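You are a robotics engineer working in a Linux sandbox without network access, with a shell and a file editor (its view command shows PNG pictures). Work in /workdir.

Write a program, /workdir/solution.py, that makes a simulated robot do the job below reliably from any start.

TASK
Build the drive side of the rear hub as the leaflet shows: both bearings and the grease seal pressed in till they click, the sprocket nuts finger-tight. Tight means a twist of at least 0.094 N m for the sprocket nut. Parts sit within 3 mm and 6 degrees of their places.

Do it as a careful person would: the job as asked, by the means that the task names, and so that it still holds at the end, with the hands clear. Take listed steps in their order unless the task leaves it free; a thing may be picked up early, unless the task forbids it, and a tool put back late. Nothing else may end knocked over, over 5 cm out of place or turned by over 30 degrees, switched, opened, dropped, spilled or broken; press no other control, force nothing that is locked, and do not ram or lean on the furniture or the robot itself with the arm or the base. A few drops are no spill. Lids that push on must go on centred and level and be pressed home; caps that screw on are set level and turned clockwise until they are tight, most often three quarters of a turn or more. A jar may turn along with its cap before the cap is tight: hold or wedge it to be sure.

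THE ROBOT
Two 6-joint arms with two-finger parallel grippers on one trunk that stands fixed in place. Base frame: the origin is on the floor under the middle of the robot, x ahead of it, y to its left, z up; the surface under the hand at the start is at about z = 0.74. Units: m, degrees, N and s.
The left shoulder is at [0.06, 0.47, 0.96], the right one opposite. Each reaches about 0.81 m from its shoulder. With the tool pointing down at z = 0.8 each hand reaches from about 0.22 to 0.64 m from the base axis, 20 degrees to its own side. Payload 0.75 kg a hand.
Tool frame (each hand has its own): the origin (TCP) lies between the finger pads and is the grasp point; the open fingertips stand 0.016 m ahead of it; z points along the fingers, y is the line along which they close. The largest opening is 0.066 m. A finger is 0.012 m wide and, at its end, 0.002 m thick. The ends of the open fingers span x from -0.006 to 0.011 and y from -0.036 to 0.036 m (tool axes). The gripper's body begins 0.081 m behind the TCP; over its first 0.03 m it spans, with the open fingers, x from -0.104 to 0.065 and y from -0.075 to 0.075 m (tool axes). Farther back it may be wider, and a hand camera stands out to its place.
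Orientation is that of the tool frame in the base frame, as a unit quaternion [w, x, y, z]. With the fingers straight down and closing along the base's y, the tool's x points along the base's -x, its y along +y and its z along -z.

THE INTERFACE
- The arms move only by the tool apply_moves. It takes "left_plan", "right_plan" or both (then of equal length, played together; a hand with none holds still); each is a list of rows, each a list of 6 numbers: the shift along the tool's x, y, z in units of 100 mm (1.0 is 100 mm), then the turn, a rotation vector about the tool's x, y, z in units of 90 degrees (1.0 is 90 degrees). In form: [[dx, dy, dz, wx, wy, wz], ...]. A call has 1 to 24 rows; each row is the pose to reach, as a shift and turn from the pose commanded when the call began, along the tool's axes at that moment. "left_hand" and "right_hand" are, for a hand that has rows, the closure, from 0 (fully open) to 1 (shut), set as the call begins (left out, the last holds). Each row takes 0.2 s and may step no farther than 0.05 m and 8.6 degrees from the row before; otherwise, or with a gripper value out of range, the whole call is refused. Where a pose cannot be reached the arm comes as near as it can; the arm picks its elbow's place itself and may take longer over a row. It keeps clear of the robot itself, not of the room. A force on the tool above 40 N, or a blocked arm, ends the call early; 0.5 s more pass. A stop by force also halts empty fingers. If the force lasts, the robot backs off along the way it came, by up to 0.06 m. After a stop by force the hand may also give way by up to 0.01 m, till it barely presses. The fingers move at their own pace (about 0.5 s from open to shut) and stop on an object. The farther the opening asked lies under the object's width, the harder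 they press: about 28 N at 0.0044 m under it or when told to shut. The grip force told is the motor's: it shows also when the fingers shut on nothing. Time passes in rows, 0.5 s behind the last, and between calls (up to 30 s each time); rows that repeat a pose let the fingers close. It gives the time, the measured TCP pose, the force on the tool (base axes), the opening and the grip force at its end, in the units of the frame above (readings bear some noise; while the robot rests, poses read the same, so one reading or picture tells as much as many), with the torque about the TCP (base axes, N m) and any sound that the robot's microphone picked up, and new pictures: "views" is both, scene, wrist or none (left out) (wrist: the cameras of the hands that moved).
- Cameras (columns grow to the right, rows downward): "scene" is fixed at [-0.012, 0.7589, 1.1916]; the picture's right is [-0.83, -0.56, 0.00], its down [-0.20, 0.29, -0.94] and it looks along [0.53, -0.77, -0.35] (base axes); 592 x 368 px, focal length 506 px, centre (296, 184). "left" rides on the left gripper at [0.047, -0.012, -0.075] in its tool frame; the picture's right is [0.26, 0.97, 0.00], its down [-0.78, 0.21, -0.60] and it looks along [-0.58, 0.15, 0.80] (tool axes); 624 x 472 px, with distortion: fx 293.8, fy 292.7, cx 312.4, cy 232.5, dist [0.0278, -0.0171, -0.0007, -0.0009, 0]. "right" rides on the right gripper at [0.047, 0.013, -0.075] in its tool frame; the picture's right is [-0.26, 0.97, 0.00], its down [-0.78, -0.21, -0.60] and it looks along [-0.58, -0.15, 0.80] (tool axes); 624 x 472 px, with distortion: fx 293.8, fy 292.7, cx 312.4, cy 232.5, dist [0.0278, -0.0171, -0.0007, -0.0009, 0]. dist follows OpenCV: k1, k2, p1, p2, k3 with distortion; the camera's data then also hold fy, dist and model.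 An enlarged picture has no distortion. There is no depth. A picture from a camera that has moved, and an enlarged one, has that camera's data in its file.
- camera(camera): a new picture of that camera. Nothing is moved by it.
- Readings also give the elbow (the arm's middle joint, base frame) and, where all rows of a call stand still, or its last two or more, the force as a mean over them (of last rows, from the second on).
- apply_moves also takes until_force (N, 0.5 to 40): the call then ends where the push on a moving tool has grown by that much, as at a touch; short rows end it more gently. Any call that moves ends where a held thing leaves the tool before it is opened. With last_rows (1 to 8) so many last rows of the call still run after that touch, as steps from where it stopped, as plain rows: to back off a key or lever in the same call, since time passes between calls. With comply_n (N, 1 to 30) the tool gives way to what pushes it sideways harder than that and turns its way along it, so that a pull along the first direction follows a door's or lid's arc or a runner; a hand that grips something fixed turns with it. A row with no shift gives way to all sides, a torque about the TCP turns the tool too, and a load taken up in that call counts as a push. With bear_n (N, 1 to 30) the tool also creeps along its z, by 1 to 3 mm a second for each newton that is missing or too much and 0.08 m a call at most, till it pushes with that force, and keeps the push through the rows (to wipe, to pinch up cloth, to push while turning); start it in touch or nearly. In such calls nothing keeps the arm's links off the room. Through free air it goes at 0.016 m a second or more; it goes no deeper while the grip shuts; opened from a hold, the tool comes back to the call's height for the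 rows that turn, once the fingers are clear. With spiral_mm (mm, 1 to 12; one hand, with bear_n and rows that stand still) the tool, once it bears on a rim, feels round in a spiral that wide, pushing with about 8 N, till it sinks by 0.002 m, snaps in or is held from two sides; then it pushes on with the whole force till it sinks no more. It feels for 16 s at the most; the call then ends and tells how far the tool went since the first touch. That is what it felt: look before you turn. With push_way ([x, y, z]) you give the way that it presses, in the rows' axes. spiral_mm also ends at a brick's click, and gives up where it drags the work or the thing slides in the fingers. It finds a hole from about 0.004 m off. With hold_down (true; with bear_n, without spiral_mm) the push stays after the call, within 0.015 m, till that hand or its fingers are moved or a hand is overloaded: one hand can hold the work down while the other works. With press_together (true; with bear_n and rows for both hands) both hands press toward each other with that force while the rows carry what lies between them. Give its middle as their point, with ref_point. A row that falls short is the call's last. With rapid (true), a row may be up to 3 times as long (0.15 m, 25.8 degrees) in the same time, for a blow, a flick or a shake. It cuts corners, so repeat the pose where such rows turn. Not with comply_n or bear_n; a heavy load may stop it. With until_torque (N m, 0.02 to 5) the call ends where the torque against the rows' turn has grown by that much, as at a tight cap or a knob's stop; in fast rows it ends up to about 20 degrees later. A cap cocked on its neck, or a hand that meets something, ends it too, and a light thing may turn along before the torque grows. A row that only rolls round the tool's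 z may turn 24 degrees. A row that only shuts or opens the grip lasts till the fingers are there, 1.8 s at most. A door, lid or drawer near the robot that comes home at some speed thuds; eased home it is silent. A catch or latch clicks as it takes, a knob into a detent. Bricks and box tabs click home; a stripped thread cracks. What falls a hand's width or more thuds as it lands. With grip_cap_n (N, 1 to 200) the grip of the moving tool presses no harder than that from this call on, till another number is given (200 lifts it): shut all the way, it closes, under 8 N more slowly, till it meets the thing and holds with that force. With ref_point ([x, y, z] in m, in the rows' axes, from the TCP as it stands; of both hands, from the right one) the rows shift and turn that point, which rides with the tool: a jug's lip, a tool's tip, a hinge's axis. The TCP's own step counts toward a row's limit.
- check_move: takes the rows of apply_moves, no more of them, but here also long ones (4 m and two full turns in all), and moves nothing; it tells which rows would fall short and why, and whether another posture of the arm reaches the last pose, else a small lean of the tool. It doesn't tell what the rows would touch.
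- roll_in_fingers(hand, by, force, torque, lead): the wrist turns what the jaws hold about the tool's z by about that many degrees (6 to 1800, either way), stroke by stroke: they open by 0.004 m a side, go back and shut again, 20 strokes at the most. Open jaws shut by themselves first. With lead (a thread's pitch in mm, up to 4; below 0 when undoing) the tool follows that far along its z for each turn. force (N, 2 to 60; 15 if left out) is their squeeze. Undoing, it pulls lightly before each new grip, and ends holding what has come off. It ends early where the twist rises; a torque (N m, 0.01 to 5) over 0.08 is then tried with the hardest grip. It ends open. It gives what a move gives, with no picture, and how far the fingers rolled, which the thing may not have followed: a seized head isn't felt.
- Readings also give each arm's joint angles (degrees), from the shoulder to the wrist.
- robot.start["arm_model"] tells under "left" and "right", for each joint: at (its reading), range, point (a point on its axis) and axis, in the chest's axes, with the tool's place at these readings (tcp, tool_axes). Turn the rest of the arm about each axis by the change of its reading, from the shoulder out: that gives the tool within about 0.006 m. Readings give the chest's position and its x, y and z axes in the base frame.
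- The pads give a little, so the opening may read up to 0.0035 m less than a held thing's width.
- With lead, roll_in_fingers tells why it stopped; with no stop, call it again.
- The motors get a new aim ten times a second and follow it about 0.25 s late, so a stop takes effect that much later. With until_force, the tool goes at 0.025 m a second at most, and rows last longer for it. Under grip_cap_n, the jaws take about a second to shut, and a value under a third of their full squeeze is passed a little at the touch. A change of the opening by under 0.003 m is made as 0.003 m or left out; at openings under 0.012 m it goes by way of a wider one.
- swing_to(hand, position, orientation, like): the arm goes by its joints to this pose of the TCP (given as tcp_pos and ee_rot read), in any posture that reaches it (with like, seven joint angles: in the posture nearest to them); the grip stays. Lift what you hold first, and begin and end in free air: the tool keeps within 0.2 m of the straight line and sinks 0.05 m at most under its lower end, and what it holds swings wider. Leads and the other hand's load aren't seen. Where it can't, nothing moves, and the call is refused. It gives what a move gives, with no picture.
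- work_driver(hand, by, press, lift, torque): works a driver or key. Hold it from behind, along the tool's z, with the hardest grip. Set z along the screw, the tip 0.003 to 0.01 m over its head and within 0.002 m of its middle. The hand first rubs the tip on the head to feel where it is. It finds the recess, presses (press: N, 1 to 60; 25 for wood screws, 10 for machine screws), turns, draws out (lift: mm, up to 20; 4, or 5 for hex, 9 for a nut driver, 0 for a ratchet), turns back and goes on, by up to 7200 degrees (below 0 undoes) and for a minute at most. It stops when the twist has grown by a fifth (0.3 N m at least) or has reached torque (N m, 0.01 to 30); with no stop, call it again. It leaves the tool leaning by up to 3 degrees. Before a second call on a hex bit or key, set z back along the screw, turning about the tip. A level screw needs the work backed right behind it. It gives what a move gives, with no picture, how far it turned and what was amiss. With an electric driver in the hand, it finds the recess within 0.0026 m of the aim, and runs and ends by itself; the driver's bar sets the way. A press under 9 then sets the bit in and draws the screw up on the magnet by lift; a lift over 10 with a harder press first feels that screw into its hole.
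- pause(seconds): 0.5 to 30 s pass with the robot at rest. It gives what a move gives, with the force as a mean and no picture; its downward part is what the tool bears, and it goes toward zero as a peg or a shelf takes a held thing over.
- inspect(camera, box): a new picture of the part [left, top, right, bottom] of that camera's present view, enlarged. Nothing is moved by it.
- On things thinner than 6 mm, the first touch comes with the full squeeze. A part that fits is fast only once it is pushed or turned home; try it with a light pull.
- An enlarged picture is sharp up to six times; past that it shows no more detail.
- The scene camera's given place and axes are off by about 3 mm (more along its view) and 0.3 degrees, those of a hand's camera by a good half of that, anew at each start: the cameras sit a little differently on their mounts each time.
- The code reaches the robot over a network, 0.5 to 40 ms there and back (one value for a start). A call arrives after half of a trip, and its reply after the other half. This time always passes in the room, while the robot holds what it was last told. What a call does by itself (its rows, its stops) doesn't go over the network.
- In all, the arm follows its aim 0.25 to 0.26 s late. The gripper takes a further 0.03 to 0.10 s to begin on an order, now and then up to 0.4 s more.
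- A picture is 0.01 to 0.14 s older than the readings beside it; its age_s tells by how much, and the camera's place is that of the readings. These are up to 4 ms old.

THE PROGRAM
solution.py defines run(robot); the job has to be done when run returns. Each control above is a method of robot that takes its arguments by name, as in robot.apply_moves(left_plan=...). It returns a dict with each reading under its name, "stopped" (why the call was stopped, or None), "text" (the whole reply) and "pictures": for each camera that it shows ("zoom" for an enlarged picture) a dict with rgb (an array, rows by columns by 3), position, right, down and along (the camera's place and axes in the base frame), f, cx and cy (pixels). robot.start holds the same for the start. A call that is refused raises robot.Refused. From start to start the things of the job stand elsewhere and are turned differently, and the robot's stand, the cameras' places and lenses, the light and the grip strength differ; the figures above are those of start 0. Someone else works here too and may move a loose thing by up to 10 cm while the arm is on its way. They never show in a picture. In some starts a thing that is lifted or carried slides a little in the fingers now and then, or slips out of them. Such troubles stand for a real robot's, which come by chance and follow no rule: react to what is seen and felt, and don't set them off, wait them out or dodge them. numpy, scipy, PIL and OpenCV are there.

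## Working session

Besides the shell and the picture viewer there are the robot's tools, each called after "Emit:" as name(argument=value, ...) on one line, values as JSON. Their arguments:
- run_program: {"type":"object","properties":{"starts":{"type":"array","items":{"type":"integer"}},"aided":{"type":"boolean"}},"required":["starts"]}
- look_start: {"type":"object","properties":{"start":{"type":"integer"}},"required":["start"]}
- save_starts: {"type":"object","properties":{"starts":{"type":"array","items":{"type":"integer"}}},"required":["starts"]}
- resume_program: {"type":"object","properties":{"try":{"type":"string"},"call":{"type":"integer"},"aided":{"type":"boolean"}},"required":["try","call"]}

Start 0 reads:
time_s: 0.0
left_tcp_pos: [0.3547, 0.2213, 1.0621]
left_ee_rot: [-0.005, 0.001, 1.0, 0.006]
left_wrist_force: [-0.7, -0.1, -0.4]
left_wrist_torque: [-0.01, -0.06, -0.01]
left_finger_gap: 0.066
left_gripper_force: 0.0
left_joint angles: [40.2, 5.7, 0.0, 82.5, -0.1, 92.7, 40.1]
left_elbow: [0.1279, 0.4119, 1.2529]
right_tcp_pos: [0.282, -0.0599, 1.0854]
right_ee_rot: [-0.004, -0.004, 1.0, -0.006]
right_wrist_force: [0.5, 1.5, 0.3]
right_wrist_torque: [0.04, 0.01, -0.01]
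right_finger_gap: 0.066
right_gripper_force: 0.0
right_joint angles: [61.5, 24.6, 0.0, 50.4, 0.1, 105.7, 61.1]
right_elbow: [0.146, -0.3119, 1.2079]
chest position: [0.0002, 0.0001, 0.9601]
chest axes: [[1.0, 0.0004, 0.0], [-0.0004, 1.0, 0.0], [0.0, 0.0, 1.0]]
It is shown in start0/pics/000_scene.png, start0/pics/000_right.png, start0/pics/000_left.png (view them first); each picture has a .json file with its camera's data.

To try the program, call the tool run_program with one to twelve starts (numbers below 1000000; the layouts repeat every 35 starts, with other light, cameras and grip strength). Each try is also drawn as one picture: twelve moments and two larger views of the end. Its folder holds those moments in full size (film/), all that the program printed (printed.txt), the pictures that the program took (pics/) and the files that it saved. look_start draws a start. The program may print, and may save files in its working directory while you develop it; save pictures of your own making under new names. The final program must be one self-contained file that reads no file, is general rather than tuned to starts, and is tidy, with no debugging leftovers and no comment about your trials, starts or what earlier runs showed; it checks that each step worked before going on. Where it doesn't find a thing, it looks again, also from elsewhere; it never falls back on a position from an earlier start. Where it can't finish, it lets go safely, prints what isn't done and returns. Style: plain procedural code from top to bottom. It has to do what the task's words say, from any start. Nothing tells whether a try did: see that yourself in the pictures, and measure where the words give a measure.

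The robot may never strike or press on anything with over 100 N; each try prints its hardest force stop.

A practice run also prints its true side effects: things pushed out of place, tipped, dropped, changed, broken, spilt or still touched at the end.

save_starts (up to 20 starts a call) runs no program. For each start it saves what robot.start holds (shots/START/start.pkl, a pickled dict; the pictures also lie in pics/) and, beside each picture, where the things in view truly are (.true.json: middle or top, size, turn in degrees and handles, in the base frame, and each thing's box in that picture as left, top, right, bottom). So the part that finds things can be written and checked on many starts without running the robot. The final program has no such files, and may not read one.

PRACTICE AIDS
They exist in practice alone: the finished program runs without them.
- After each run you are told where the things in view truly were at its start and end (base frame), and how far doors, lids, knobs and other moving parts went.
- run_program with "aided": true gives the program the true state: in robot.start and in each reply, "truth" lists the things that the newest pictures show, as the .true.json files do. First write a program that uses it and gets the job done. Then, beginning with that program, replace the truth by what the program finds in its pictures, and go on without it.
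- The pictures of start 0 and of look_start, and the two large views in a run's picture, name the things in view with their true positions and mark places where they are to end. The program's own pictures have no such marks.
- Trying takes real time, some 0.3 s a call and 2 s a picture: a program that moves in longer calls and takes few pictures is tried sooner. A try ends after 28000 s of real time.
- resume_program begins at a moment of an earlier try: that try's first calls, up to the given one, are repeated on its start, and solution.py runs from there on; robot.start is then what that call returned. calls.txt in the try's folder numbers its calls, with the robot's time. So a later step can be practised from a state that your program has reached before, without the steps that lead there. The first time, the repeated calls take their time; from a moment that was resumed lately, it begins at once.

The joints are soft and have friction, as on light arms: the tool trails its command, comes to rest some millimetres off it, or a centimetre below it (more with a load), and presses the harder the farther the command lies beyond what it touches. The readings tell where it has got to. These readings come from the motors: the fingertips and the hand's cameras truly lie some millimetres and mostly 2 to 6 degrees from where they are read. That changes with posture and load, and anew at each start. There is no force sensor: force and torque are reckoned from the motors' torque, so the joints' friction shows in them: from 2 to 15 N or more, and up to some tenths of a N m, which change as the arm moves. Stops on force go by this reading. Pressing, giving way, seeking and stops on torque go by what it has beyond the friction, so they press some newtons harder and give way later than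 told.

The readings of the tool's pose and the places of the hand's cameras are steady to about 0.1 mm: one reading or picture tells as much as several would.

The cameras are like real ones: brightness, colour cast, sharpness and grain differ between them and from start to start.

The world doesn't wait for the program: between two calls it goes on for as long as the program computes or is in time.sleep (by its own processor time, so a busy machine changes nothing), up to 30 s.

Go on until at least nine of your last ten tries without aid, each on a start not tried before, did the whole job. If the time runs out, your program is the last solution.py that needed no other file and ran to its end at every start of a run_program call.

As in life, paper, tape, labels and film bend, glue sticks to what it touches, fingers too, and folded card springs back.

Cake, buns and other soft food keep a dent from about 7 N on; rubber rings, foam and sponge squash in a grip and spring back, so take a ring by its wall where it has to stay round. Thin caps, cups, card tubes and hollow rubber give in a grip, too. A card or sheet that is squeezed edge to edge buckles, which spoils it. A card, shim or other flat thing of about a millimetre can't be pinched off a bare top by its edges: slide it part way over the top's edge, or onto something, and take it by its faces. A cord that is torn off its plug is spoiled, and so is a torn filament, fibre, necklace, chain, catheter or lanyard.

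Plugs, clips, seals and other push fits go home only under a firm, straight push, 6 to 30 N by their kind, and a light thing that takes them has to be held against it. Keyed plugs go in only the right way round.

```bash
cd /workdir; ls -laR . | head -50; cat start0/pics/*.json; nproc; free -g; python3 -V; pip list 2>/dev/null | head -80
```

```text
.:
total 16
drwxr-xr-x  4 agent agent 4096 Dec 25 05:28 .
drwxr-xr-x 22 root  root  4096 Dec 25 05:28 ..
drwxr-xr-x  2 agent agent 4096 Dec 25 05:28 pics
drwxr-xr-x  3 agent agent 4096 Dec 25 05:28 start0

./pics:
total 8
drwxr-xr-x 2 agent agent 4096 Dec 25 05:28 .
drwxr-xr-x 4 agent agent 4096 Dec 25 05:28 ..

./start0:
total 12
drwxr-xr-x 3 agent agent 4096 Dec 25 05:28 .
drwxr-xr-x 4 agent agent 4096 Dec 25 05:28 ..
drwxr-xr-x 2 agent agent 4096 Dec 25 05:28 pics

./start0/pics:
total 1204
drwxr-xr-x 2 agent agent   4096 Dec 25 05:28 .
drwxr-xr-x 3 agent agent   4096 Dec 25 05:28 ..
-rw-r--r-- 1 agent agent    274 Jan  1  1970 000_left.json
-rw-r--r-- 1 agent agent 441502 Jan  1  1970 000_left.png
-rw-r--r-- 1 agent agent    281 Jan  1  1970 000_right.json
-rw-r--r-- 1 agent agent 403627 Jan  1  1970 000_right.png
-rw-r--r-- 1 agent agent    198 Jan  1  1970 000_scene.json
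-rw-r--r-- 1 agent agent 361290 Jan  1  1970 000_scene.png
{"position": [0.3088, 0.208, 1.1383], "right": [-0.2543, 0.9671, 0.0127], "down": [0.7825, 0.198, 0.5903], "along": [0.5683, 0.16, -0.8071], "f": 293.8, "cx": 312.4, "cy": 232.5, "fy": 292.7, "dist": [0.0278, -0.0171, -0.0007, -0.0009, 0], "model": "radial", "age_s": 0.033}{"position": [0.2361, -0.0465, 1.1612], "right": [0.2499, 0.9681, -0.0141], "down": [0.7807, -0.1929, 0.5943], "along": [0.5727, -0.1595, -0.8041], "f": 293.8, "cx": 312.4, "cy": 232.5, "fy": 292.7, "dist": [0.0278, -0.0171, -0.0007, -0.0009, 0], "model": "radial", "age_s": 0.024}{"position": [-0.012, 0.7589, 1.1916], "right": [-0.8252, -0.5648, 0.0], "down": [-0.198, 0.2893, -0.9365], "along": [0.5289, -0.7729, -0.3505], "f": 505.5, "cx": 296.0, "cy": 184.0, "age_s": 0.041}2
               total        used        free      shared  buff/cache   available
Mem:               3           0           3           0           0           3
Swap:              0           0           0
Python 3.13.15
```

View /workdir/start0/pics/000_scene.png

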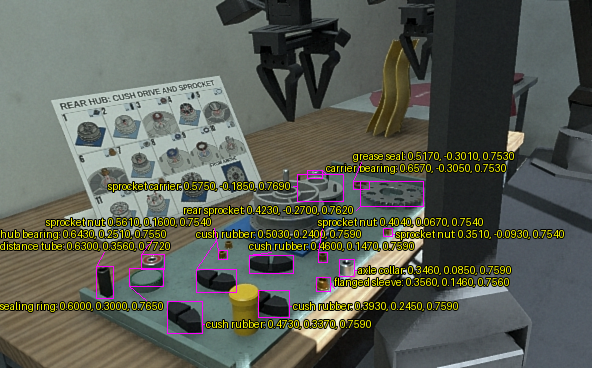

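View /workdir/start0/pics/000_right.png

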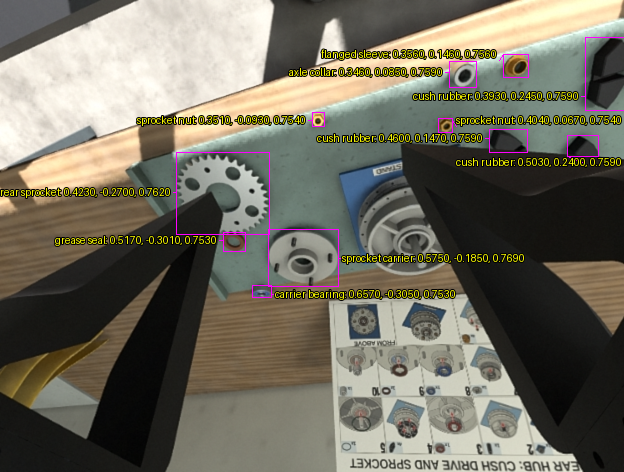

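View /workdir/start0/pics/000_left.png

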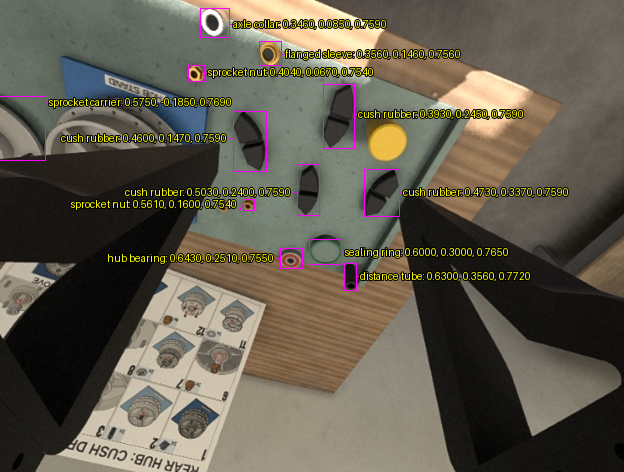

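Emit:
save_starts(starts=[0,1,2,3,4,5,6,7,8,9,10,11,12,13,14,15,16,17,18,19])

```text
shots/0: start.pkl, pics/000_scene.true.json, pics/000_right.true.json, pics/000_left.true.json
shots/1: start.pkl, pics/000_scene.true.json, pics/000_right.true.json, pics/000_left.true.json
shots/2: start.pkl, pics/000_scene.true.json, pics/000_right.true.json, pics/000_left.true.json
shots/3: start.pkl, pics/000_scene.true.json, pics/000_right.true.json, pics/000_left.true.json
shots/4: start.pkl, pics/000_scene.true.json, pics/000_right.true.json, pics/000_left.true.json
shots/5: start.pkl, pics/000_scene.true.json, pics/000_right.true.json, pics/000_left.true.json
shots/6: start.pkl, pics/000_scene.true.json, pics/000_right.true.json, pics/000_left.true.json
shots/7: start.pkl, pics/000_scene.true.json, pics/000_right.true.json, pics/000_left.true.json
shots/8: start.pkl, pics/000_scene.true.json, pics/000_right.true.json, pics/000_left.true.json
shots/9: start.pkl, pics/000_scene.true.json, pics/000_right.true.json, pics/000_left.true.json
shots/10: start.pkl, pics/000_scene.true.json, pics/000_right.true.json, pics/000_left.true.json
shots/11: start.pkl, pics/000_scene.true.json, pics/000_right.true.json, pics/000_left.true.json
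shots/12: start.pkl, pics/000_scene.true.json, pics/000_right.true.json, pics/000_left.true.json
shots/13: start.pkl, pics/000_scene.true.json, pics/000_right.true.json, pics/000_left.true.json
shots/14: start.pkl, pics/000_scene.true.json, pics/000_right.true.json, pics/000_left.true.json
shots/15: start.pkl, pics/000_scene.true.json, pics/000_right.true.json, pics/000_left.true.json
shots/16: start.pkl, pics/000_scene.true.json, pics/000_right.true.json, pics/000_left.true.json
shots/17: start.pkl, pics/000_scene.true.json, pics/000_right.true.json, pics/000_left.true.json
shots/18: start.pkl, pics/000_scene.true.json, pics/000_right.true.json, pics/000_left.true.json
shots/19: start.pkl, pics/000_scene.true.json, pics/000_right.true.json, pics/000_left.true.json
```

```bash
cd /workdir; cat > solution.py <<'EOF'
import numpy as np, pickle
from PIL import Image
def run(robot):
    s = robot.start
    print({k:v for k,v in s.items() if k not in ('pictures',)})
    for i,box in enumerate([[45,70,255,225],[50,90,150,160],[130,85,230,155],[65,140,165,210],[150,125,250,195],[75,175,175,240],[240,160,340,230]]):
        r = robot.inspect(camera='scene', box=box)
        print(r['text'])
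        Image.fromarray(r['pictures']['zoom']['rgb']).save(f'leaf_{i}.png')
EOF
python3 -c "import numpy, scipy, cv2, PIL; print(numpy.__version__, scipy.__version__, cv2.__version__, PIL.__version__)"; python3 -c "import torch" ; python3 -c "import sklearn"; python3 -c "import matplotlib"; which gcc g++ cc
```

```text
2.3.5 1.16.1 4.12.0 12.3.0Traceback (most recent call last):
  File "<string>", line 1, in <module>
    import torch
ModuleNotFoundError: No module named 'torch'
Traceback (most recent call last):
  File "<string>", line 1, in <module>
    import sklearn
ModuleNotFoundError: No module named 'sklearn'
Traceback (most recent call last):
  File "<string>", line 1, in <module>
    import matplotlib
ModuleNotFoundError: No module named 'matplotlib'
which: no gcc in (/usr/local/sbin:/usr/local/bin:/usr/sbin:/usr/bin:/sbin:/bin)
which: no g++ in (/usr/local/sbin:/usr/local/bin:/usr/sbin:/usr/bin:/sbin:/bin)
which: no cc in (/usr/local/sbin:/usr/local/bin:/usr/sbin:/usr/bin:/sbin:/bin)
```

Emit:
run_program(starts=[0], aided=true)

```text
start 0: the program ran to its end; ended at 1 s after 7 calls; force stops 0; side effects: none; picture: runs/002_start0/film.png
truly, at the start (base frame, m): distance tube middle [0.63, 0.356, 0.772], turned -63.0 degrees; sealing ring middle [0.6, 0.3, 0.765], turned -90.0 degrees; cush rubber middle [0.46, 0.147, 0.759], turned 121.0 degrees; cush rubber middle [0.473, 0.337, 0.759], turned -98.0 degrees; cush rubber middle [0.503, 0.24, 0.759], turned 101.0 degrees; cush rubber middle [0.393, 0.245, 0.759], turned 92.0 degrees; flanged sleeve middle [0.356, 0.146, 0.756], turned -144.0 degrees; sprocket carrier middle [0.575, -0.185, 0.769], turned -90.0 degrees; axle collar middle [0.346, 0.085, 0.759], turned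 138.0 degrees; rear sprocket middle [0.423, -0.27, 0.762], turned -90.0 degrees; hub bearing middle [0.643, 0.251, 0.755], turned 49.0 degrees; carrier bearing middle [0.657, -0.305, 0.753], turned -119.0 degrees; grease seal middle [0.517, -0.301, 0.753], turned 2.0 degrees; sprocket nut middle [0.404, 0.067, 0.754], turned -90.0 degrees; sprocket nut middle [0.351, -0.093, 0.754], turned -132.0 degrees; sprocket nut middle [0.561, 0.16, 0.754], turned -86.0 degrees
truly, at the end (base frame, m): distance tube middle [0.63, 0.356, 0.772], turned -63.0 degrees; sealing ring middle [0.6, 0.3, 0.765], turned -90.0 degrees; cush rubber middle [0.46, 0.147, 0.759], turned 121.0 degrees; cush rubber middle [0.473, 0.337, 0.759], turned -98.0 degrees; cush rubber middle [0.503, 0.24, 0.759], turned 101.0 degrees; cush rubber middle [0.393, 0.245, 0.759], turned 92.0 degrees; flanged sleeve middle [0.356, 0.146, 0.756], turned -144.0 degrees; sprocket carrier middle [0.575, -0.185, 0.769], turned -90.0 degrees; axle collar middle [0.346, 0.085, 0.759], turned 138.0 degrees; rear sprocket middle [0.423, -0.27, 0.762], turned -90.0 degrees; hub bearing middle [0.643, 0.251, 0.755], turned 49.0 degrees; carrier bearing middle [0.657, -0.305, 0.753], turned -119.0 degrees; grease seal middle [0.517, -0.301, 0.753], turned 2.0 degrees; sprocket nut middle [0.404, 0.067, 0.754], turned -90.0 degrees; sprocket nut middle [0.351, -0.093, 0.754], turned -132.0 degrees; sprocket nut middle [0.561, 0.16, 0.754], turned -86.0 degrees
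rier bearing', 'centre': [0.657, -0.305, 0.753], 'size': [0.04, 0.04, 0.012], 'yaw': -119.0, 'tilt': 22, 'foot_top_z': [0.737, 0.768]}, {'name': 'grease seal', 'centre': [0.517, -0.301, 0.753], 'size': [0.04, 0.04, 0.008], 'yaw': 2.0, 'tilt': 0, 'foot_top_z': [0.749, 0.756]}, {'name': 'sprocket nut', 'centre': [0.404, 0.067, 0.754], 'size': [0.013, 0.015, 0.01], 'yaw': -90.0, 'tilt': 0, 'foot_top_z': [0.749, 0.759]}, {'name': 'sprocket nut', 'centre': [0.351, -0.093, 0.754], 'size': [0.013, 0.015, 0.01], 'yaw': -132.0, 'tilt': 0, 'foot_top_z': [0.749, 0.759]}, {'name': 'sprocket nut', 'centre': [0.561, 0.16, 0.754], 'size': [0.013, 0.015, 0.01], 'yaw': -86.0, 'tilt': 0, 'foot_top_z': [0.749, 0.759]}], 'arm_model': {'left': {'at': [40.2, 5.73, 0.0, 82.52, -0.05, 92.7, 40.07], 'range': [[-175.0, 175.0], [-104.0, 70.0], [0.0, 0.0], [2.0, 178.0], [-175.0, 175.0], [-105.0, 126.0], [-175.0, 175.0]], 'point': [[0.06, 0.47, -0.048], [0.06, 0.47, 0.0], [0.06, 0.47, 0.0], [0.1281, 0.4124, 0.2926], [0.2808, 0.2834, 0.2987], [0.3571, 0.2189, 0.3017], [0.3559, 0.2201, 0.197]], 'axis': [[0.0, 0.0, -1.0], [0.6455, 0.7638, 0.0], [0.0, 0.0, 0.0], [0.6455, 0.7638, 0.0], [-0.7634, 0.6452, -0.0305], [0.6455, 0.7638, 0.001], [0.012, -0.0114, 0.9999]], 'slides': [False, False, False, False, False, False, False], 'tcp': [0.3548, 0.2212, 0.102], 'tool_axes': [[-0.9999, 0.0014, 0.0112], [0.0015, 0.9999, 0.0114], [-0.0112, 0.0114, -0.9999]]}, 'right': {'at': [61.54, 24.65, 0.0, 50.42, 0.09, 105.72, 61.15], 'range': [[-175.0, 175.0], [-104.0, 70.0], [0.0, 0.0], [2.0, 178.0], [-175.0, 175.0], [-105.0, 126.0], [-175.0, 175.0]], 'point': [[0.06, -0.47, -0.0481], [0.06, -0.47, 0.0], [0.06, -0.47, 0.0], [0.1454, -0.3124, 0.2478], [0.2375, -0.1425, 0.2993], [0.2836, -0.0576, 0.3251], [0.2828, -0.0588, 0.2204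]], 'axis': [[0.0, 0.0, 1.0], [-0.8791, 0.4766, 0.0], [0.0, 0.0, 0.0], [-0.8791, 0.4766, 0.0], [0.4605, 0.8495, 0.2576], [-0.8793, 0.4762, 0.0015], [-0.0079, -0.0115, -0.9999]], 'slides': [False, False, False, False, False, False, False], 'tcp': [0.2821, -0.0599, 0.1254], 'tool_axes': [[-1.0, -0.0064, 0.0072], [-0.0065, 0.9999, -0.0114], [-0.0071, -0.0114, -0.9999]]}}}
2.37 times; it has an f, cx and cy of its own
5.26 times; it has an f, cx and cy of its own
5.26 times; it has an f, cx and cy of its own
5.26 times; it has an f, cx and cy of its own
5.26 times; it has an f, cx and cy of its own
5.66 times; it has an f, cx and cy of its own
5.26 times; it has an f, cx and cy of its own
```

```bash
cd /workdir; ls -R runs | head -50; cat runs/002_start0/printed.txt | head -c 7000; echo; cat shots/0/pics/000_right.true.json
```

```text
runs:
002_start0

runs/002_start0:
calls.txt
film
film.png
leaf_0.png
leaf_1.png
leaf_2.png
leaf_3.png
leaf_4.png
leaf_5.png
leaf_6.png
pics
printed.txt
solution.py

runs/002_start0/film:
00_0s.png
01_0s.png
02_0s.png
03_0s.png
04_0s.png
05_0s.png
06_1s.png
07_1s.png
08_1s.png
09_1s.png
10_1s.png
11_1s.png

runs/002_start0/pics:
000_left.json
000_left.png
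000_right.json
000_right.png
000_scene.json
000_scene.png
001_zoom.json
001_zoom.png
002_zoom.json
002_zoom.png
003_zoom.json
003_zoom.png
004_zoom.json
004_zoom.png
005_zoom.json
005_zoom.png
006_zoom.json
{'stopped': None, 'text': 'time_s: 0.0\nleft_tcp_pos: [0.3547, 0.2213, 1.0621]\nleft_ee_rot: [-0.005, 0.001, 1.0, 0.006]\nleft_wrist_force: [-0.7, -0.1, -0.4]\nleft_wrist_torque: [-0.01, -0.06, -0.01]\nleft_finger_gap: 0.066\nleft_gripper_force: 0.0\nleft_joint angles: [40.2, 5.7, 0.0, 82.5, -0.1, 92.7, 40.1]\nleft_elbow: [0.1279, 0.4119, 1.2529]\nright_tcp_pos: [0.282, -0.0599, 1.0854]\nright_ee_rot: [-0.004, -0.004, 1.0, -0.006]\nright_wrist_force: [0.5, 1.5, 0.3]\nright_wrist_torque: [0.04, 0.01, -0.01]\nright_finger_gap: 0.066\nright_gripper_force: 0.0\nright_joint angles: [61.5, 24.6, 0.0, 50.4, 0.1, 105.7, 61.1]\nright_elbow: [0.146, -0.3119, 1.2079]\nchest position: [0.0002, 0.0001, 0.9601]\nchest axes: [[1.0, 0.0004, 0.0], [-0.0004, 1.0, 0.0], [0.0, 0.0, 1.0]]', 'time_s': 0.0, 'left_tcp_pos': [0.3547, 0.2213, 1.0621], 'left_ee_rot': [-0.005, 0.001, 1.0, 0.006], 'left_wrist_force': [-0.7, -0.1, -0.4], 'left_wrist_torque': [-0.01, -0.06, -0.01], 'left_finger_gap': 0.066, 'left_gripper_force': 0.0, 'left_joint angles': [40.2, 5.7, 0.0, 82.5, -0.1, 92.7, 40.1], 'left_elbow': [0.1279, 0.4119, 1.2529], 'right_tcp_pos': [0.282, -0.0599, 1.0854], 'right_ee_rot': [-0.004, -0.004, 1.0, -0.006], 'right_wrist_force': [0.5, 1.5, 0.3], 'right_wrist_torque': [0.04, 0.01, -0.01], 'right_finger_gap': 0.066, 'right_gripper_force': 0.0, 'right_joint angles': [61.5, 24.6, 0.0, 50.4, 0.1, 105.7, 61.1], 'right_elbow': [0.146, -0.3119, 1.2079], 'chest position': [0.0002, 0.0001, 0.9601], 'chest axes': [[1.0, 0.0004, 0.0], [-0.0004, 1.0, 0.0], [0.0, 0.0, 1.0]], 'truth': [{'name': 'distance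 tube', 'centre': [0.63, 0.356, 0.772], 'size': [0.02, 0.02, 0.047], 'yaw': -63.0, 'tilt': 0, 'foot_top_z': [0.749, 0.796]}, {'name': 'sealing ring', 'centre': [0.6, 0.3, 0.765], 'size': [0.053, 0.053, 0.003], 'yaw': -90.0, 'tilt': 0, 'foot_top_z': [0.763, 0.766]}, {'name': 'cush rubber', 'centre': [0.46, 0.147, 0.759], 'size': [0.028, 0.076, 0.02], 'yaw': 121.0, 'tilt': 0, 'foot_top_z': [0.749, 0.769]}, {'name': 'cush rubber', 'centre': [0.473, 0.337, 0.759], 'size': [0.028, 0.076, 0.02], 'yaw': -98.0, 'tilt': 0, 'foot_top_z': [0.749, 0.769]}, {'name': 'cush rubber', 'centre': [0.503, 0.24, 0.759], 'size': [0.028, 0.076, 0.02], 'yaw': 101.0, 'tilt': 0, 'foot_top_z': [0.749, 0.769]}, {'name': 'cush rubber', 'centre': [0.393, 0.245, 0.759], 'size': [0.028, 0.076, 0.02], 'yaw': 92.0, 'tilt': 0, 'foot_top_z': [0.749, 0.769]}, {'name': 'flanged sleeve', 'centre': [0.356, 0.146, 0.756], 'size': [0.023, 0.023, 0.014], 'yaw': -144.0, 'tilt': 0, 'foot_top_z': [0.749, 0.763]}, {'name': 'sprocket carrier', 'centre': [0.575, -0.185, 0.769], 'size': [0.125, 0.125, 0.04], 'yaw': -90.0, 'tilt': 0, 'foot_top_z': [0.749, 0.789]}, {'name': 'axle collar', 'centre': [0.346, 0.085, 0.759], 'size': [0.024, 0.024, 0.02], 'yaw': 138.0, 'tilt': 0, 'foot_top_z': [0.749, 0.769]}, {'name': 'rear sprocket', 'centre': [0.423, -0.27, 0.762], 'size': [0.143, 0.143, 0.006], 'yaw': -90.0, 'tilt': 0, 'foot_top_z': [0.759, 0.765]}, {'name': 'hub bearing', 'centre': [0.643, 0.251, 0.755], 'size': [0.037, 0.037, 0.012], 'yaw': 49.0, 'tilt': 0, 'foot_top_z': [0.749, 0.761]}, {'name': 'carrier bearing', 'centre': [0.657, -0.305, 0.753], 'size': [0.04, 0.04, 0.012], 'yaw': -119.0, 'tilt': 22, 'foot_top_z': [0.737, 0.768]}, {'name': 'grease seal', 'centre': [0.517, -0.301, 0.753], 'size': [0.04, 0.04, 0.008], 'yaw':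 2.0, 'tilt': 0, 'foot_top_z': [0.749, 0.756]}, {'name': 'sprocket nut', 'centre': [0.404, 0.067, 0.754], 'size': [0.013, 0.015, 0.01], 'yaw': -90.0, 'tilt': 0, 'foot_top_z': [0.749, 0.759]}, {'name': 'sprocket nut', 'centre': [0.351, -0.093, 0.754], 'size': [0.013, 0.015, 0.01], 'yaw': -132.0, 'tilt': 0, 'foot_top_z': [0.749, 0.759]}, {'name': 'sprocket nut', 'centre': [0.561, 0.16, 0.754], 'size': [0.013, 0.015, 0.01], 'yaw': -86.0, 'tilt': 0, 'foot_top_z': [0.749, 0.759]}], 'arm_model': {'left': {'at': [40.2, 5.73, 0.0, 82.52, -0.05, 92.7, 40.07], 'range': [[-175.0, 175.0], [-104.0, 70.0], [0.0, 0.0], [2.0, 178.0], [-175.0, 175.0], [-105.0, 126.0], [-175.0, 175.0]], 'point': [[0.06, 0.47, -0.048], [0.06, 0.47, 0.0], [0.06, 0.47, 0.0], [0.1281, 0.4124, 0.2926], [0.2808, 0.2834, 0.2987], [0.3571, 0.2189, 0.3017], [0.3559, 0.2201, 0.197]], 'axis': [[0.0, 0.0, -1.0], [0.6455, 0.7638, 0.0], [0.0, 0.0, 0.0], [0.6455, 0.7638, 0.0], [-0.7634, 0.6452, -0.0305], [0.6455, 0.7638, 0.001], [0.012, -0.0114, 0.9999]], 'slides': [False, False, False, False, False, False, False], 'tcp': [0.3548, 0.2212, 0.102], 'tool_axes': [[-0.9999, 0.0014, 0.0112], [0.0015, 0.9999, 0.0114], [-0.0112, 0.0114, -0.9999]]}, 'right': {'at': [61.54, 24.65, 0.0, 50.42, 0.09, 105.72, 61.15], 'range': [[-175.0, 175.0], [-104.0, 70.0], [0.0, 0.0], [2.0, 178.0], [-175.0, 175.0], [-105.0, 126.0], [-175.0, 175.0]], 'point': [[0.06, -0.47, -0.0481], [0.06, -0.47, 0.0], [0.06, -0.47, 0.0], [0.1454, -0.3124, 0.2478], [0.2375, -0.1425, 0.2993], [0.2836, -0.0576, 0.3251], [0.2828, -0.0588, 0.2204]], 'axis': [[0.0, 0.0, 1.0], [-0.8791, 0.4766, 0.0], [0.0, 0.0, 0.0], [-0.8791, 0.4766, 0.0], [0.4605, 0.8495, 0.2576], [-0.8793, 0.4762, 0.0015], [-0.0079, -0.0115, -0.9999]], 'slides': [False, False, False, False, False,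 False, False], 'tcp': [0.2821, -0.0599, 0.1254], 'tool_axes': [[-1.0, -0.0064, 0.0072], [-0.0065, 0.9999, -0.0114], [-0.0071, -0.0114, -0.9999]]}}}
2.37 times; it has an f, cx and cy of its own
5.26 times; it has an f, cx and cy of its own
5.26 times; it has an f, cx and cy of its own
5.26 times; it has an f, cx and cy of its own
5.26 times; it has an f, cx and cy of its own
5.66 times; it has an f, cx and cy of its own
5.26 times; it has an f, cx and cy of its own

{"time_s": 0.0, "things": [{"name": "distance tube", "centre": [0.63, 0.356, 0.772], "size": [0.02, 0.02, 0.047], "yaw": -63.0, "tilt": 0, "foot_top_z": [0.749, 0.796]}, {"name": "sealing ring", "centre": [0.6, 0.3, 0.765], "size": [0.053, 0.053, 0.003], "yaw": -90.0, "tilt": 0, "foot_top_z": [0.763, 0.766]}, {"name": "cush rubber", "centre": [0.46, 0.147, 0.759], "size": [0.028, 0.076, 0.02], "yaw": 121.0, "tilt": 0, "foot_top_z": [0.749, 0.769], "box": [489, 129, 527, 152]}, {"name": "cush rubber", "centre": [0.473, 0.337, 0.759], "size": [0.028, 0.076, 0.02], "yaw": -98.0, "tilt": 0, "foot_top_z": [0.749, 0.769]}, {"name": "cush rubber", "centre": [0.503, 0.24, 0.759], "size": [0.028, 0.076, 0.02], "yaw": 101.0, "tilt": 0, "foot_top_z": [0.749, 0.769], "box": [567, 135, 598, 156]}, {"name": "cush rubber", "centre": [0.393, 0.245, 0.759], "size": [0.028, 0.076, 0.02], "yaw": 92.0, "tilt": 0, "foot_top_z": [0.749, 0.769], "box": [585, 37, 631, 110]}, {"name": "flanged sleeve", "centre": [0.356, 0.146, 0.756], "size": [0.023, 0.023, 0.014], "yaw": -144.0, "tilt": 0, "foot_top_z": [0.749, 0.763], "box": [503, 54, 528, 77]}, {"name": "sprocket carrier", "centre": [0.575, -0.185, 0.769], "size": [0.125, 0.125, 0.04], "yaw": -90.0, "tilt": 0, "foot_top_z": [0.749, 0.789], "box": [268, 229, 338, 286]}, {"name": "axle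 collar", "centre": [0.346, 0.085, 0.759], "size": [0.024, 0.024, 0.02], "yaw": 138.0, "tilt": 0, "foot_top_z": [0.749, 0.769], "box": [449, 61, 476, 87]}, {"name": "rear sprocket", "centre": [0.423, -0.27, 0.762], "size": [0.143, 0.143, 0.006], "yaw": -90.0, "tilt": 0, "foot_top_z": [0.759, 0.765], "box": [176, 152, 269, 234]}, {"name": "hub bearing", "centre": [0.643, 0.251, 0.755], "size": [0.037, 0.037, 0.012], "yaw": 49.0, "tilt": 0, "foot_top_z": [0.749, 0.761]}, {"name": "carrier bearing", "centre": [0.657, -0.305, 0.753], "size": [0.04, 0.04, 0.012], "yaw": -119.0, "tilt": 22, "foot_top_z": [0.737, 0.768], "box": [252, 285, 271, 297]}, {"name": "grease seal", "centre": [0.517, -0.301, 0.753], "size": [0.04, 0.04, 0.008], "yaw": 2.0, "tilt": 0, "foot_top_z": [0.749, 0.756], "box": [223, 232, 245, 251]}, {"name": "sprocket nut", "centre": [0.404, 0.067, 0.754], "size": [0.013, 0.015, 0.01], "yaw": -90.0, "tilt": 0, "foot_top_z": [0.749, 0.759], "box": [438, 118, 452, 132]}, {"name": "sprocket nut", "centre": [0.351, -0.093, 0.754], "size": [0.013, 0.015, 0.01], "yaw": -132.0, "tilt": 0, "foot_top_z": [0.749, 0.759], "box": [312, 112, 324, 126]}, {"name": "sprocket nut", "centre": [0.561, 0.16, 0.754], "size": [0.013, 0.015, 0.01], "yaw": -86.0, "tilt": 0, "foot_top_z": [0.749, 0.759]}]}
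```

View /workdir/runs/002_start0/film.png

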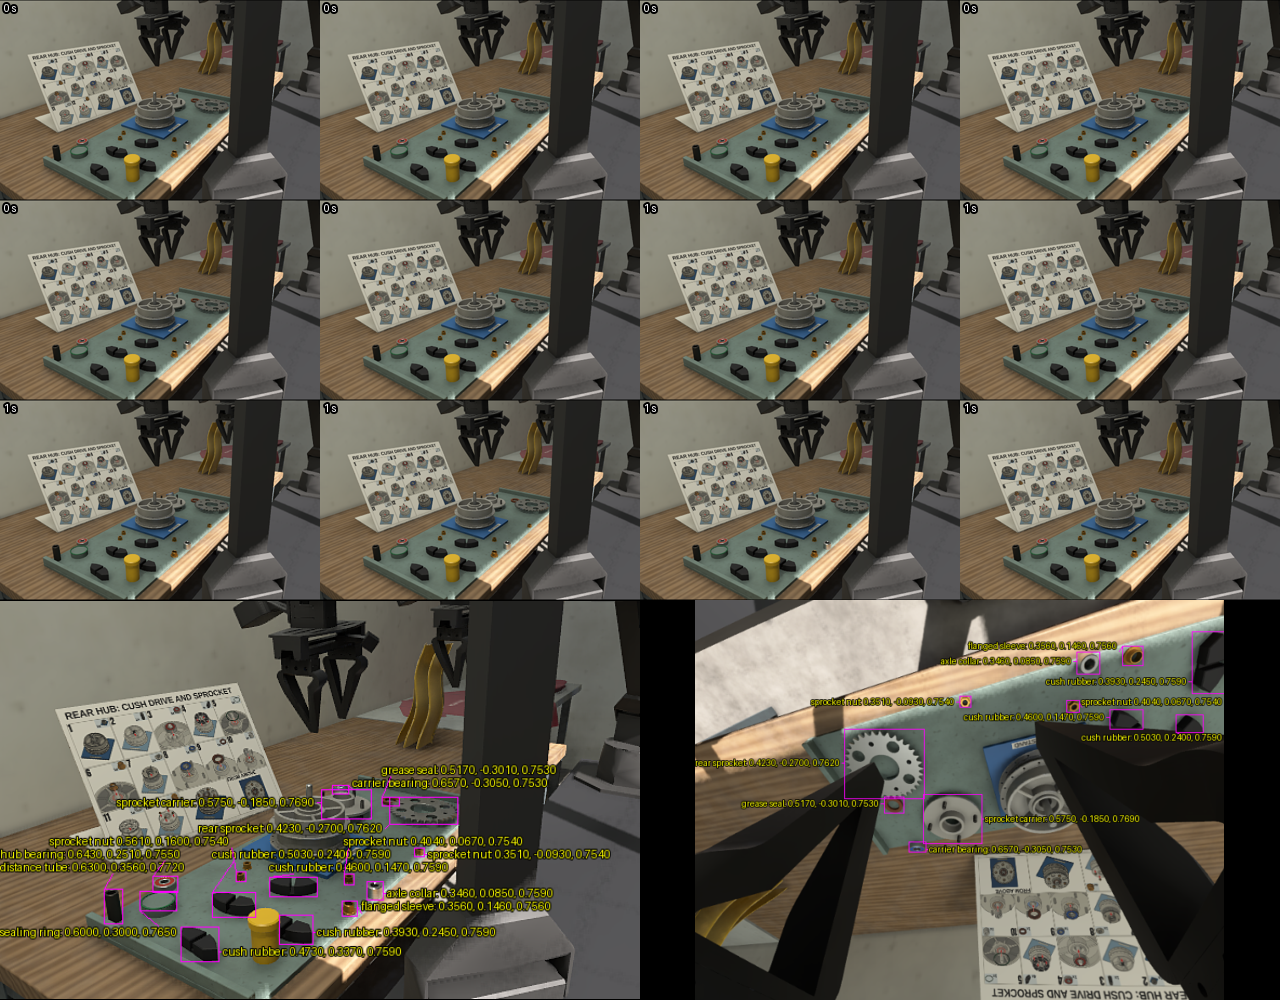

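View /workdir/runs/002_start0/leaf_0.png

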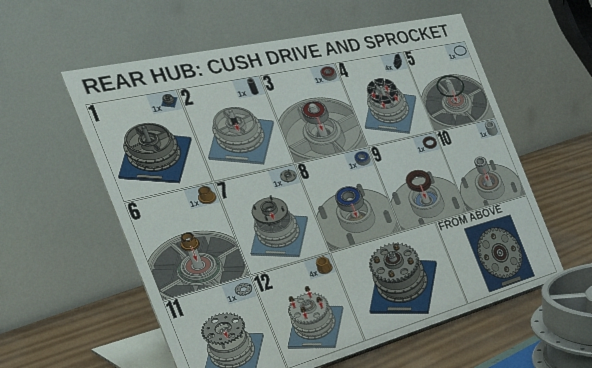

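View /workdir/runs/002_start0/leaf_1.png

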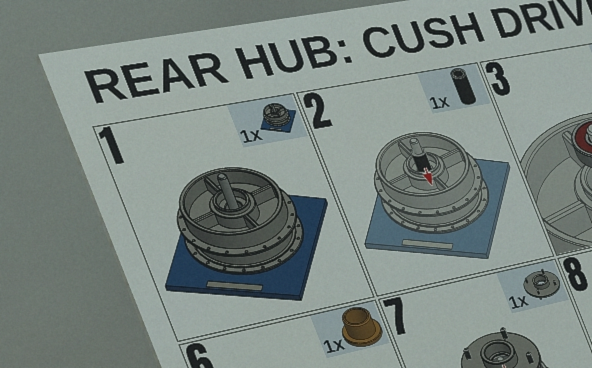

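View /workdir/runs/002_start0/leaf_6.png

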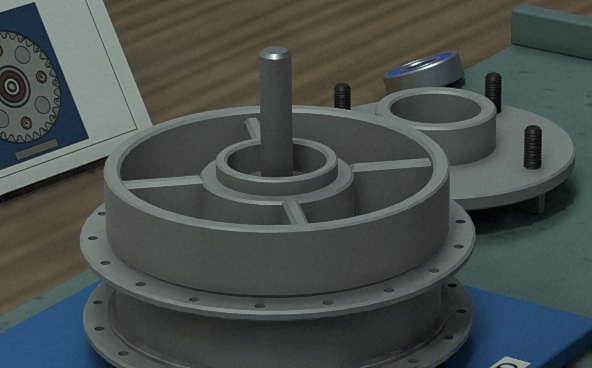

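```bash
cd /workdir; cat > tools_view.py <<'EOF'
import pickle, sys, numpy as np, cv2, json
from PIL import Image
def mont(ims, cols, out):
    h=max(i.shape[0] for i in ims); w=max(i.shape[1] for i in ims)
    rows=(len(ims)+cols-1)//cols
    M=np.zeros((rows*h,cols*w,3),np.uint8)
    for k,i in enumerate(ims):
        M[(k//cols)*h:(k//cols)*h+i.shape[0],(k%cols)*w:(k%cols)*w+i.shape[1]]=i
    Image.fromarray(M).save(out)
EOF
python3 - <<'EOF'
from tools_view import *
S=[pickle.load(open(f'shots/{i}/start.pkl','rb')) for i in range(20)]
print(S[0].keys())
print({k:v for k,v in S[0]['pictures']['left'].items() if k!='rgb'})
mont([s['pictures']['scene']['rgb'] for s in S[:12]],3,'pics/m_scene.png')
for i,s in enumerate(S):
    print(i, s['left_tcp_pos'], s['right_tcp_pos'], s['chest position'], s['pictures']['scene']['position'], s['pictures']['scene']['f'], s['pictures']['left']['f'], s['pictures']['right']['f'],s['pictures']['scene']['rgb'].shape,s['pictures']['left']['rgb'].shape)
import collections
D=collections.defaultdict(list)
for i in range(20):
    T={}
    for c in ['scene','left','right']:
        for t in json.load(open(f'shots/{i}/pics/000_{c}.true.json'))['things']:
            T[(t['name'],tuple(t['centre']))]=t
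    for (n,c),t in T.items(): D[n].append((i,c,t['size'],t['yaw'],t['tilt']))
for n in D:
    print(n, len(D[n]), set(tuple(d[2]) for d in D[n]))
    a=np.array([d[1] for d in D[n]]); print('   ',a.min(0),a.max(0), 'tilts', [(d[0],d[4]) for d in D[n] if d[4]])
EOF
```

```text
dict_keys(['stopped', 'text', 'time_s', 'left_tcp_pos', 'left_ee_rot', 'left_wrist_force', 'left_wrist_torque', 'left_finger_gap', 'left_gripper_force', 'left_joint angles', 'left_elbow', 'right_tcp_pos', 'right_ee_rot', 'right_wrist_force', 'right_wrist_torque', 'right_finger_gap', 'right_gripper_force', 'right_joint angles', 'right_elbow', 'chest position', 'chest axes', 'pictures', 'arm_model'])
{'position': array([0.3088, 0.208 , 1.1383]), 'right': array([-0.2543,  0.9671,  0.0127]), 'down': array([0.7825, 0.198 , 0.5903]), 'along': array([ 0.5683,  0.16  , -0.8071]), 'f': 293.8, 'cx': 312.4, 'cy': 232.5, 'fy': 292.7, 'dist': array([ 0.0278, -0.0171, -0.0007, -0.0009,  0.    ]), 'model': 'radial', 'age_s': 0.033}
0 [0.3547, 0.2213, 1.0621] [0.282, -0.0599, 1.0854] [0.0002, 0.0001, 0.9601] [-0.012   0.7589  1.1916] 505.5 293.8 293.8 (368, 592, 3) (472, 624, 3)
1 [0.2823, 0.2139, 1.1245] [0.2876, -0.0199, 1.0725] [-0.0001, -0.0001, 0.9601] [ 0.1697 -0.1703  1.8381] 416.7 293.8 293.8 (368, 592, 3) (472, 624, 3)
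2 [0.3145, 0.2757, 1.1252] [0.3492, -0.0476, 1.0302] [0.0001, 0.0001, 0.9599] [ 0.4172 -0.6809  1.4399] 408.2 293.8 293.8 (368, 592, 3) (472, 624, 3)
3 [0.3227, 0.2657, 1.0938] [0.349, -0.0497, 1.0304] [-0.0001, -0.0, 0.9601] [0.088  0.8447 1.464 ] 412.5 293.8 293.8 (368, 592, 3) (472, 624, 3)
4 [0.3269, 0.1338, 1.0316] [0.3151, -0.1593, 1.0324] [-0.0, 0.0001, 0.9599] [ 0.0265 -0.4074  1.6775] 431.3 293.8 293.8 (368, 592, 3) (472, 624, 3)
5 [0.3455, 0.07, 1.0307] [0.3046, -0.1795, 1.116] [-0.0, -0.0001, 0.9598] [0.5059 0.5473 1.6425] 369.2 293.8 293.8 (368, 592, 3) (472, 624, 3)
6 [0.2695, 0.1041, 1.0722] [0.2641, -0.1161, 1.0768] [-0.0001, 0.0, 0.96] [ 0.1734 -0.6993  1.505 ] 444.8 293.8 293.8 (368, 592, 3) (472, 624, 3)
7 [0.3393, 0.3676, 1.0559] [0.2872, -0.0243, 1.0627] [0.0, 0.0001, 0.9598] [-0.1015  0.8437  1.1811] 500.3 293.8 293.8 (368, 592, 3) (472, 624, 3)
8 [0.3572, 0.2167, 1.0323] [0.3307, -0.1212, 1.0318] [0.0002, -0.0001, 0.96] [0.0796 0.7242 1.8959] 505.5 293.8 293.8 (368, 592, 3) (472, 624, 3)
9 [0.3422, 0.2403, 1.0653] [0.3453, -0.0678, 1.031] [0.0001, -0.0001, 0.9601] [ 0.3215 -0.5948  1.4827] 415.4 293.8 293.8 (368, 592, 3) (472, 624, 3)
10 [0.3714, 0.4285, 1.0964] [0.3502, -0.0392, 1.0305] [0.0001, 0.0001, 0.96] [-0.0181 -0.4203  1.9834] 505.5 293.8 293.8 (368, 592, 3) (472, 624, 3)
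11 [0.358, 0.2593, 1.033] [0.3316, -0.1209, 1.0317] [0.0, -0.0, 0.9602] [-0.1412 -0.4693  1.9688] 505.5 293.8 293.8 (368, 592, 3) (472, 624, 3)
12 [0.3462, 0.067, 1.0307] [0.3503, -0.2268, 1.0773] [0.0001, 0.0002, 0.9598] [0.2087 0.6962 1.4702] 418.4 293.8 293.8 (368, 592, 3) (472, 624, 3)
13 [0.4229, 0.3581, 1.0589] [0.288, -0.0242, 1.0734] [-0.0, 0.0, 0.9601] [ 0.329  -0.6539  1.4508] 384.3 293.8 293.8 (368, 592, 3) (472, 624, 3)
14 [0.3244, 0.1399, 1.0322] [0.2688, -0.1052, 1.0727] [-0.0001, 0.0001, 0.96] [0.2271 1.1998 2.1234] 505.5 293.8 293.8 (368, 592, 3) (472, 624, 3)
15 [0.3202, 0.1503, 1.0319] [0.3387, -0.0969, 1.0307] [-0.0001, 0.0001, 0.9601] [0.1978 0.7204 1.4839] 414.2 293.8 293.8 (368, 592, 3) (472, 624, 3)
16 [0.3423, 0.0839, 1.0305] [0.3546, -0.2204, 1.072] [0.0001, -0.0002, 0.9602] [0.0962 0.1382 2.2023] 505.5 293.8 293.8 (368, 592, 3) (472, 624, 3)
17 [0.3207, 0.1482, 1.0322] [0.329, -0.1258, 1.0319] [-0.0, -0.0001, 0.9599] [0.1153 0.7584 1.4327] 465.9 293.8 293.8 (368, 592, 3) (472, 624, 3)
18 [0.3445, 0.0746, 1.031] [0.3229, -0.2658, 1.0877] [-0.0001, 0.0001, 0.96] [0.447  0.6417 1.5827] 406.3 293.8 293.8 (368, 592, 3) (472, 624, 3)
19 [0.2592, 0.128, 1.0925] [0.3137, -0.1612, 1.0677] [-0.0001, 0.0, 0.9599] [0.0225 0.9505 1.6058] 505.5 293.8 293.8 (368, 592, 3) (472, 624, 3)
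distance tube 19 {(0.02, 0.02, 0.047)}
    [0.261 0.002 0.75 ] [0.731 0.465 0.772] tilts [(2, 90), (3, 90), (11, 90), (12, 90), (17, 90)]
sealing ring 20 {(0.053, 0.053, 0.003)}
    [0.55  0.25  0.765] [0.65  0.5   0.765] tilts []
cush rubber 80 {(0.028, 0.076, 0.02)}
    [ 0.276 -0.126  0.754] [0.612 0.56  0.759] tilts [(5, 26), (7, 29), (9, 90), (10, 26), (13, 16), (15, 32)]
flanged sleeve 20 {(0.023, 0.023, 0.014)}
    [ 0.273 -0.128  0.75 ] [0.608 0.442 0.756] tilts [(1, 106), (3, 36), (4, 34), (13, 46), (15, 31)]
sprocket carrier 20 {(0.125, 0.125, 0.04)}
    [ 0.525 -0.27   0.769] [0.644 0.015 0.769] tilts []
axle collar 20 {(0.024, 0.024, 0.02)}
    [ 0.272 -0.019  0.752] [0.722 0.545 0.759] tilts [(2, 90), (5, 30), (17, 90), (18, 90), (19, 90)]
rear sprocket 20 {(0.143, 0.143, 0.006)}
    [ 0.373 -0.32   0.762] [ 0.473 -0.07   0.762] tilts []
hub bearing 20 {(0.037, 0.037, 0.012)}
    [0.329 0.098 0.751] [0.706 0.559 0.755] tilts [(1, 24), (2, 19), (5, 25), (8, 24), (15, 31), (17, 25)]
carrier bearing 20 {(0.04, 0.04, 0.012)}
    [ 0.44  -0.462  0.746] [ 0.664 -0.004  0.755] tilts [(0, 22), (1, 25), (3, 16), (11, 24), (12, 20)]
grease seal 20 {(0.04, 0.04, 0.008)}
    [ 0.309 -0.374  0.744] [ 0.618 -0.084  0.753] tilts [(4, 25)]
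sprocket nut 61 {(0.013, 0.015, 0.01)}
    [ 0.274 -0.122  0.746] [0.671 0.508 0.754] tilts [(4, 90), (9, 90), (9, 90), (12, 90)]
```

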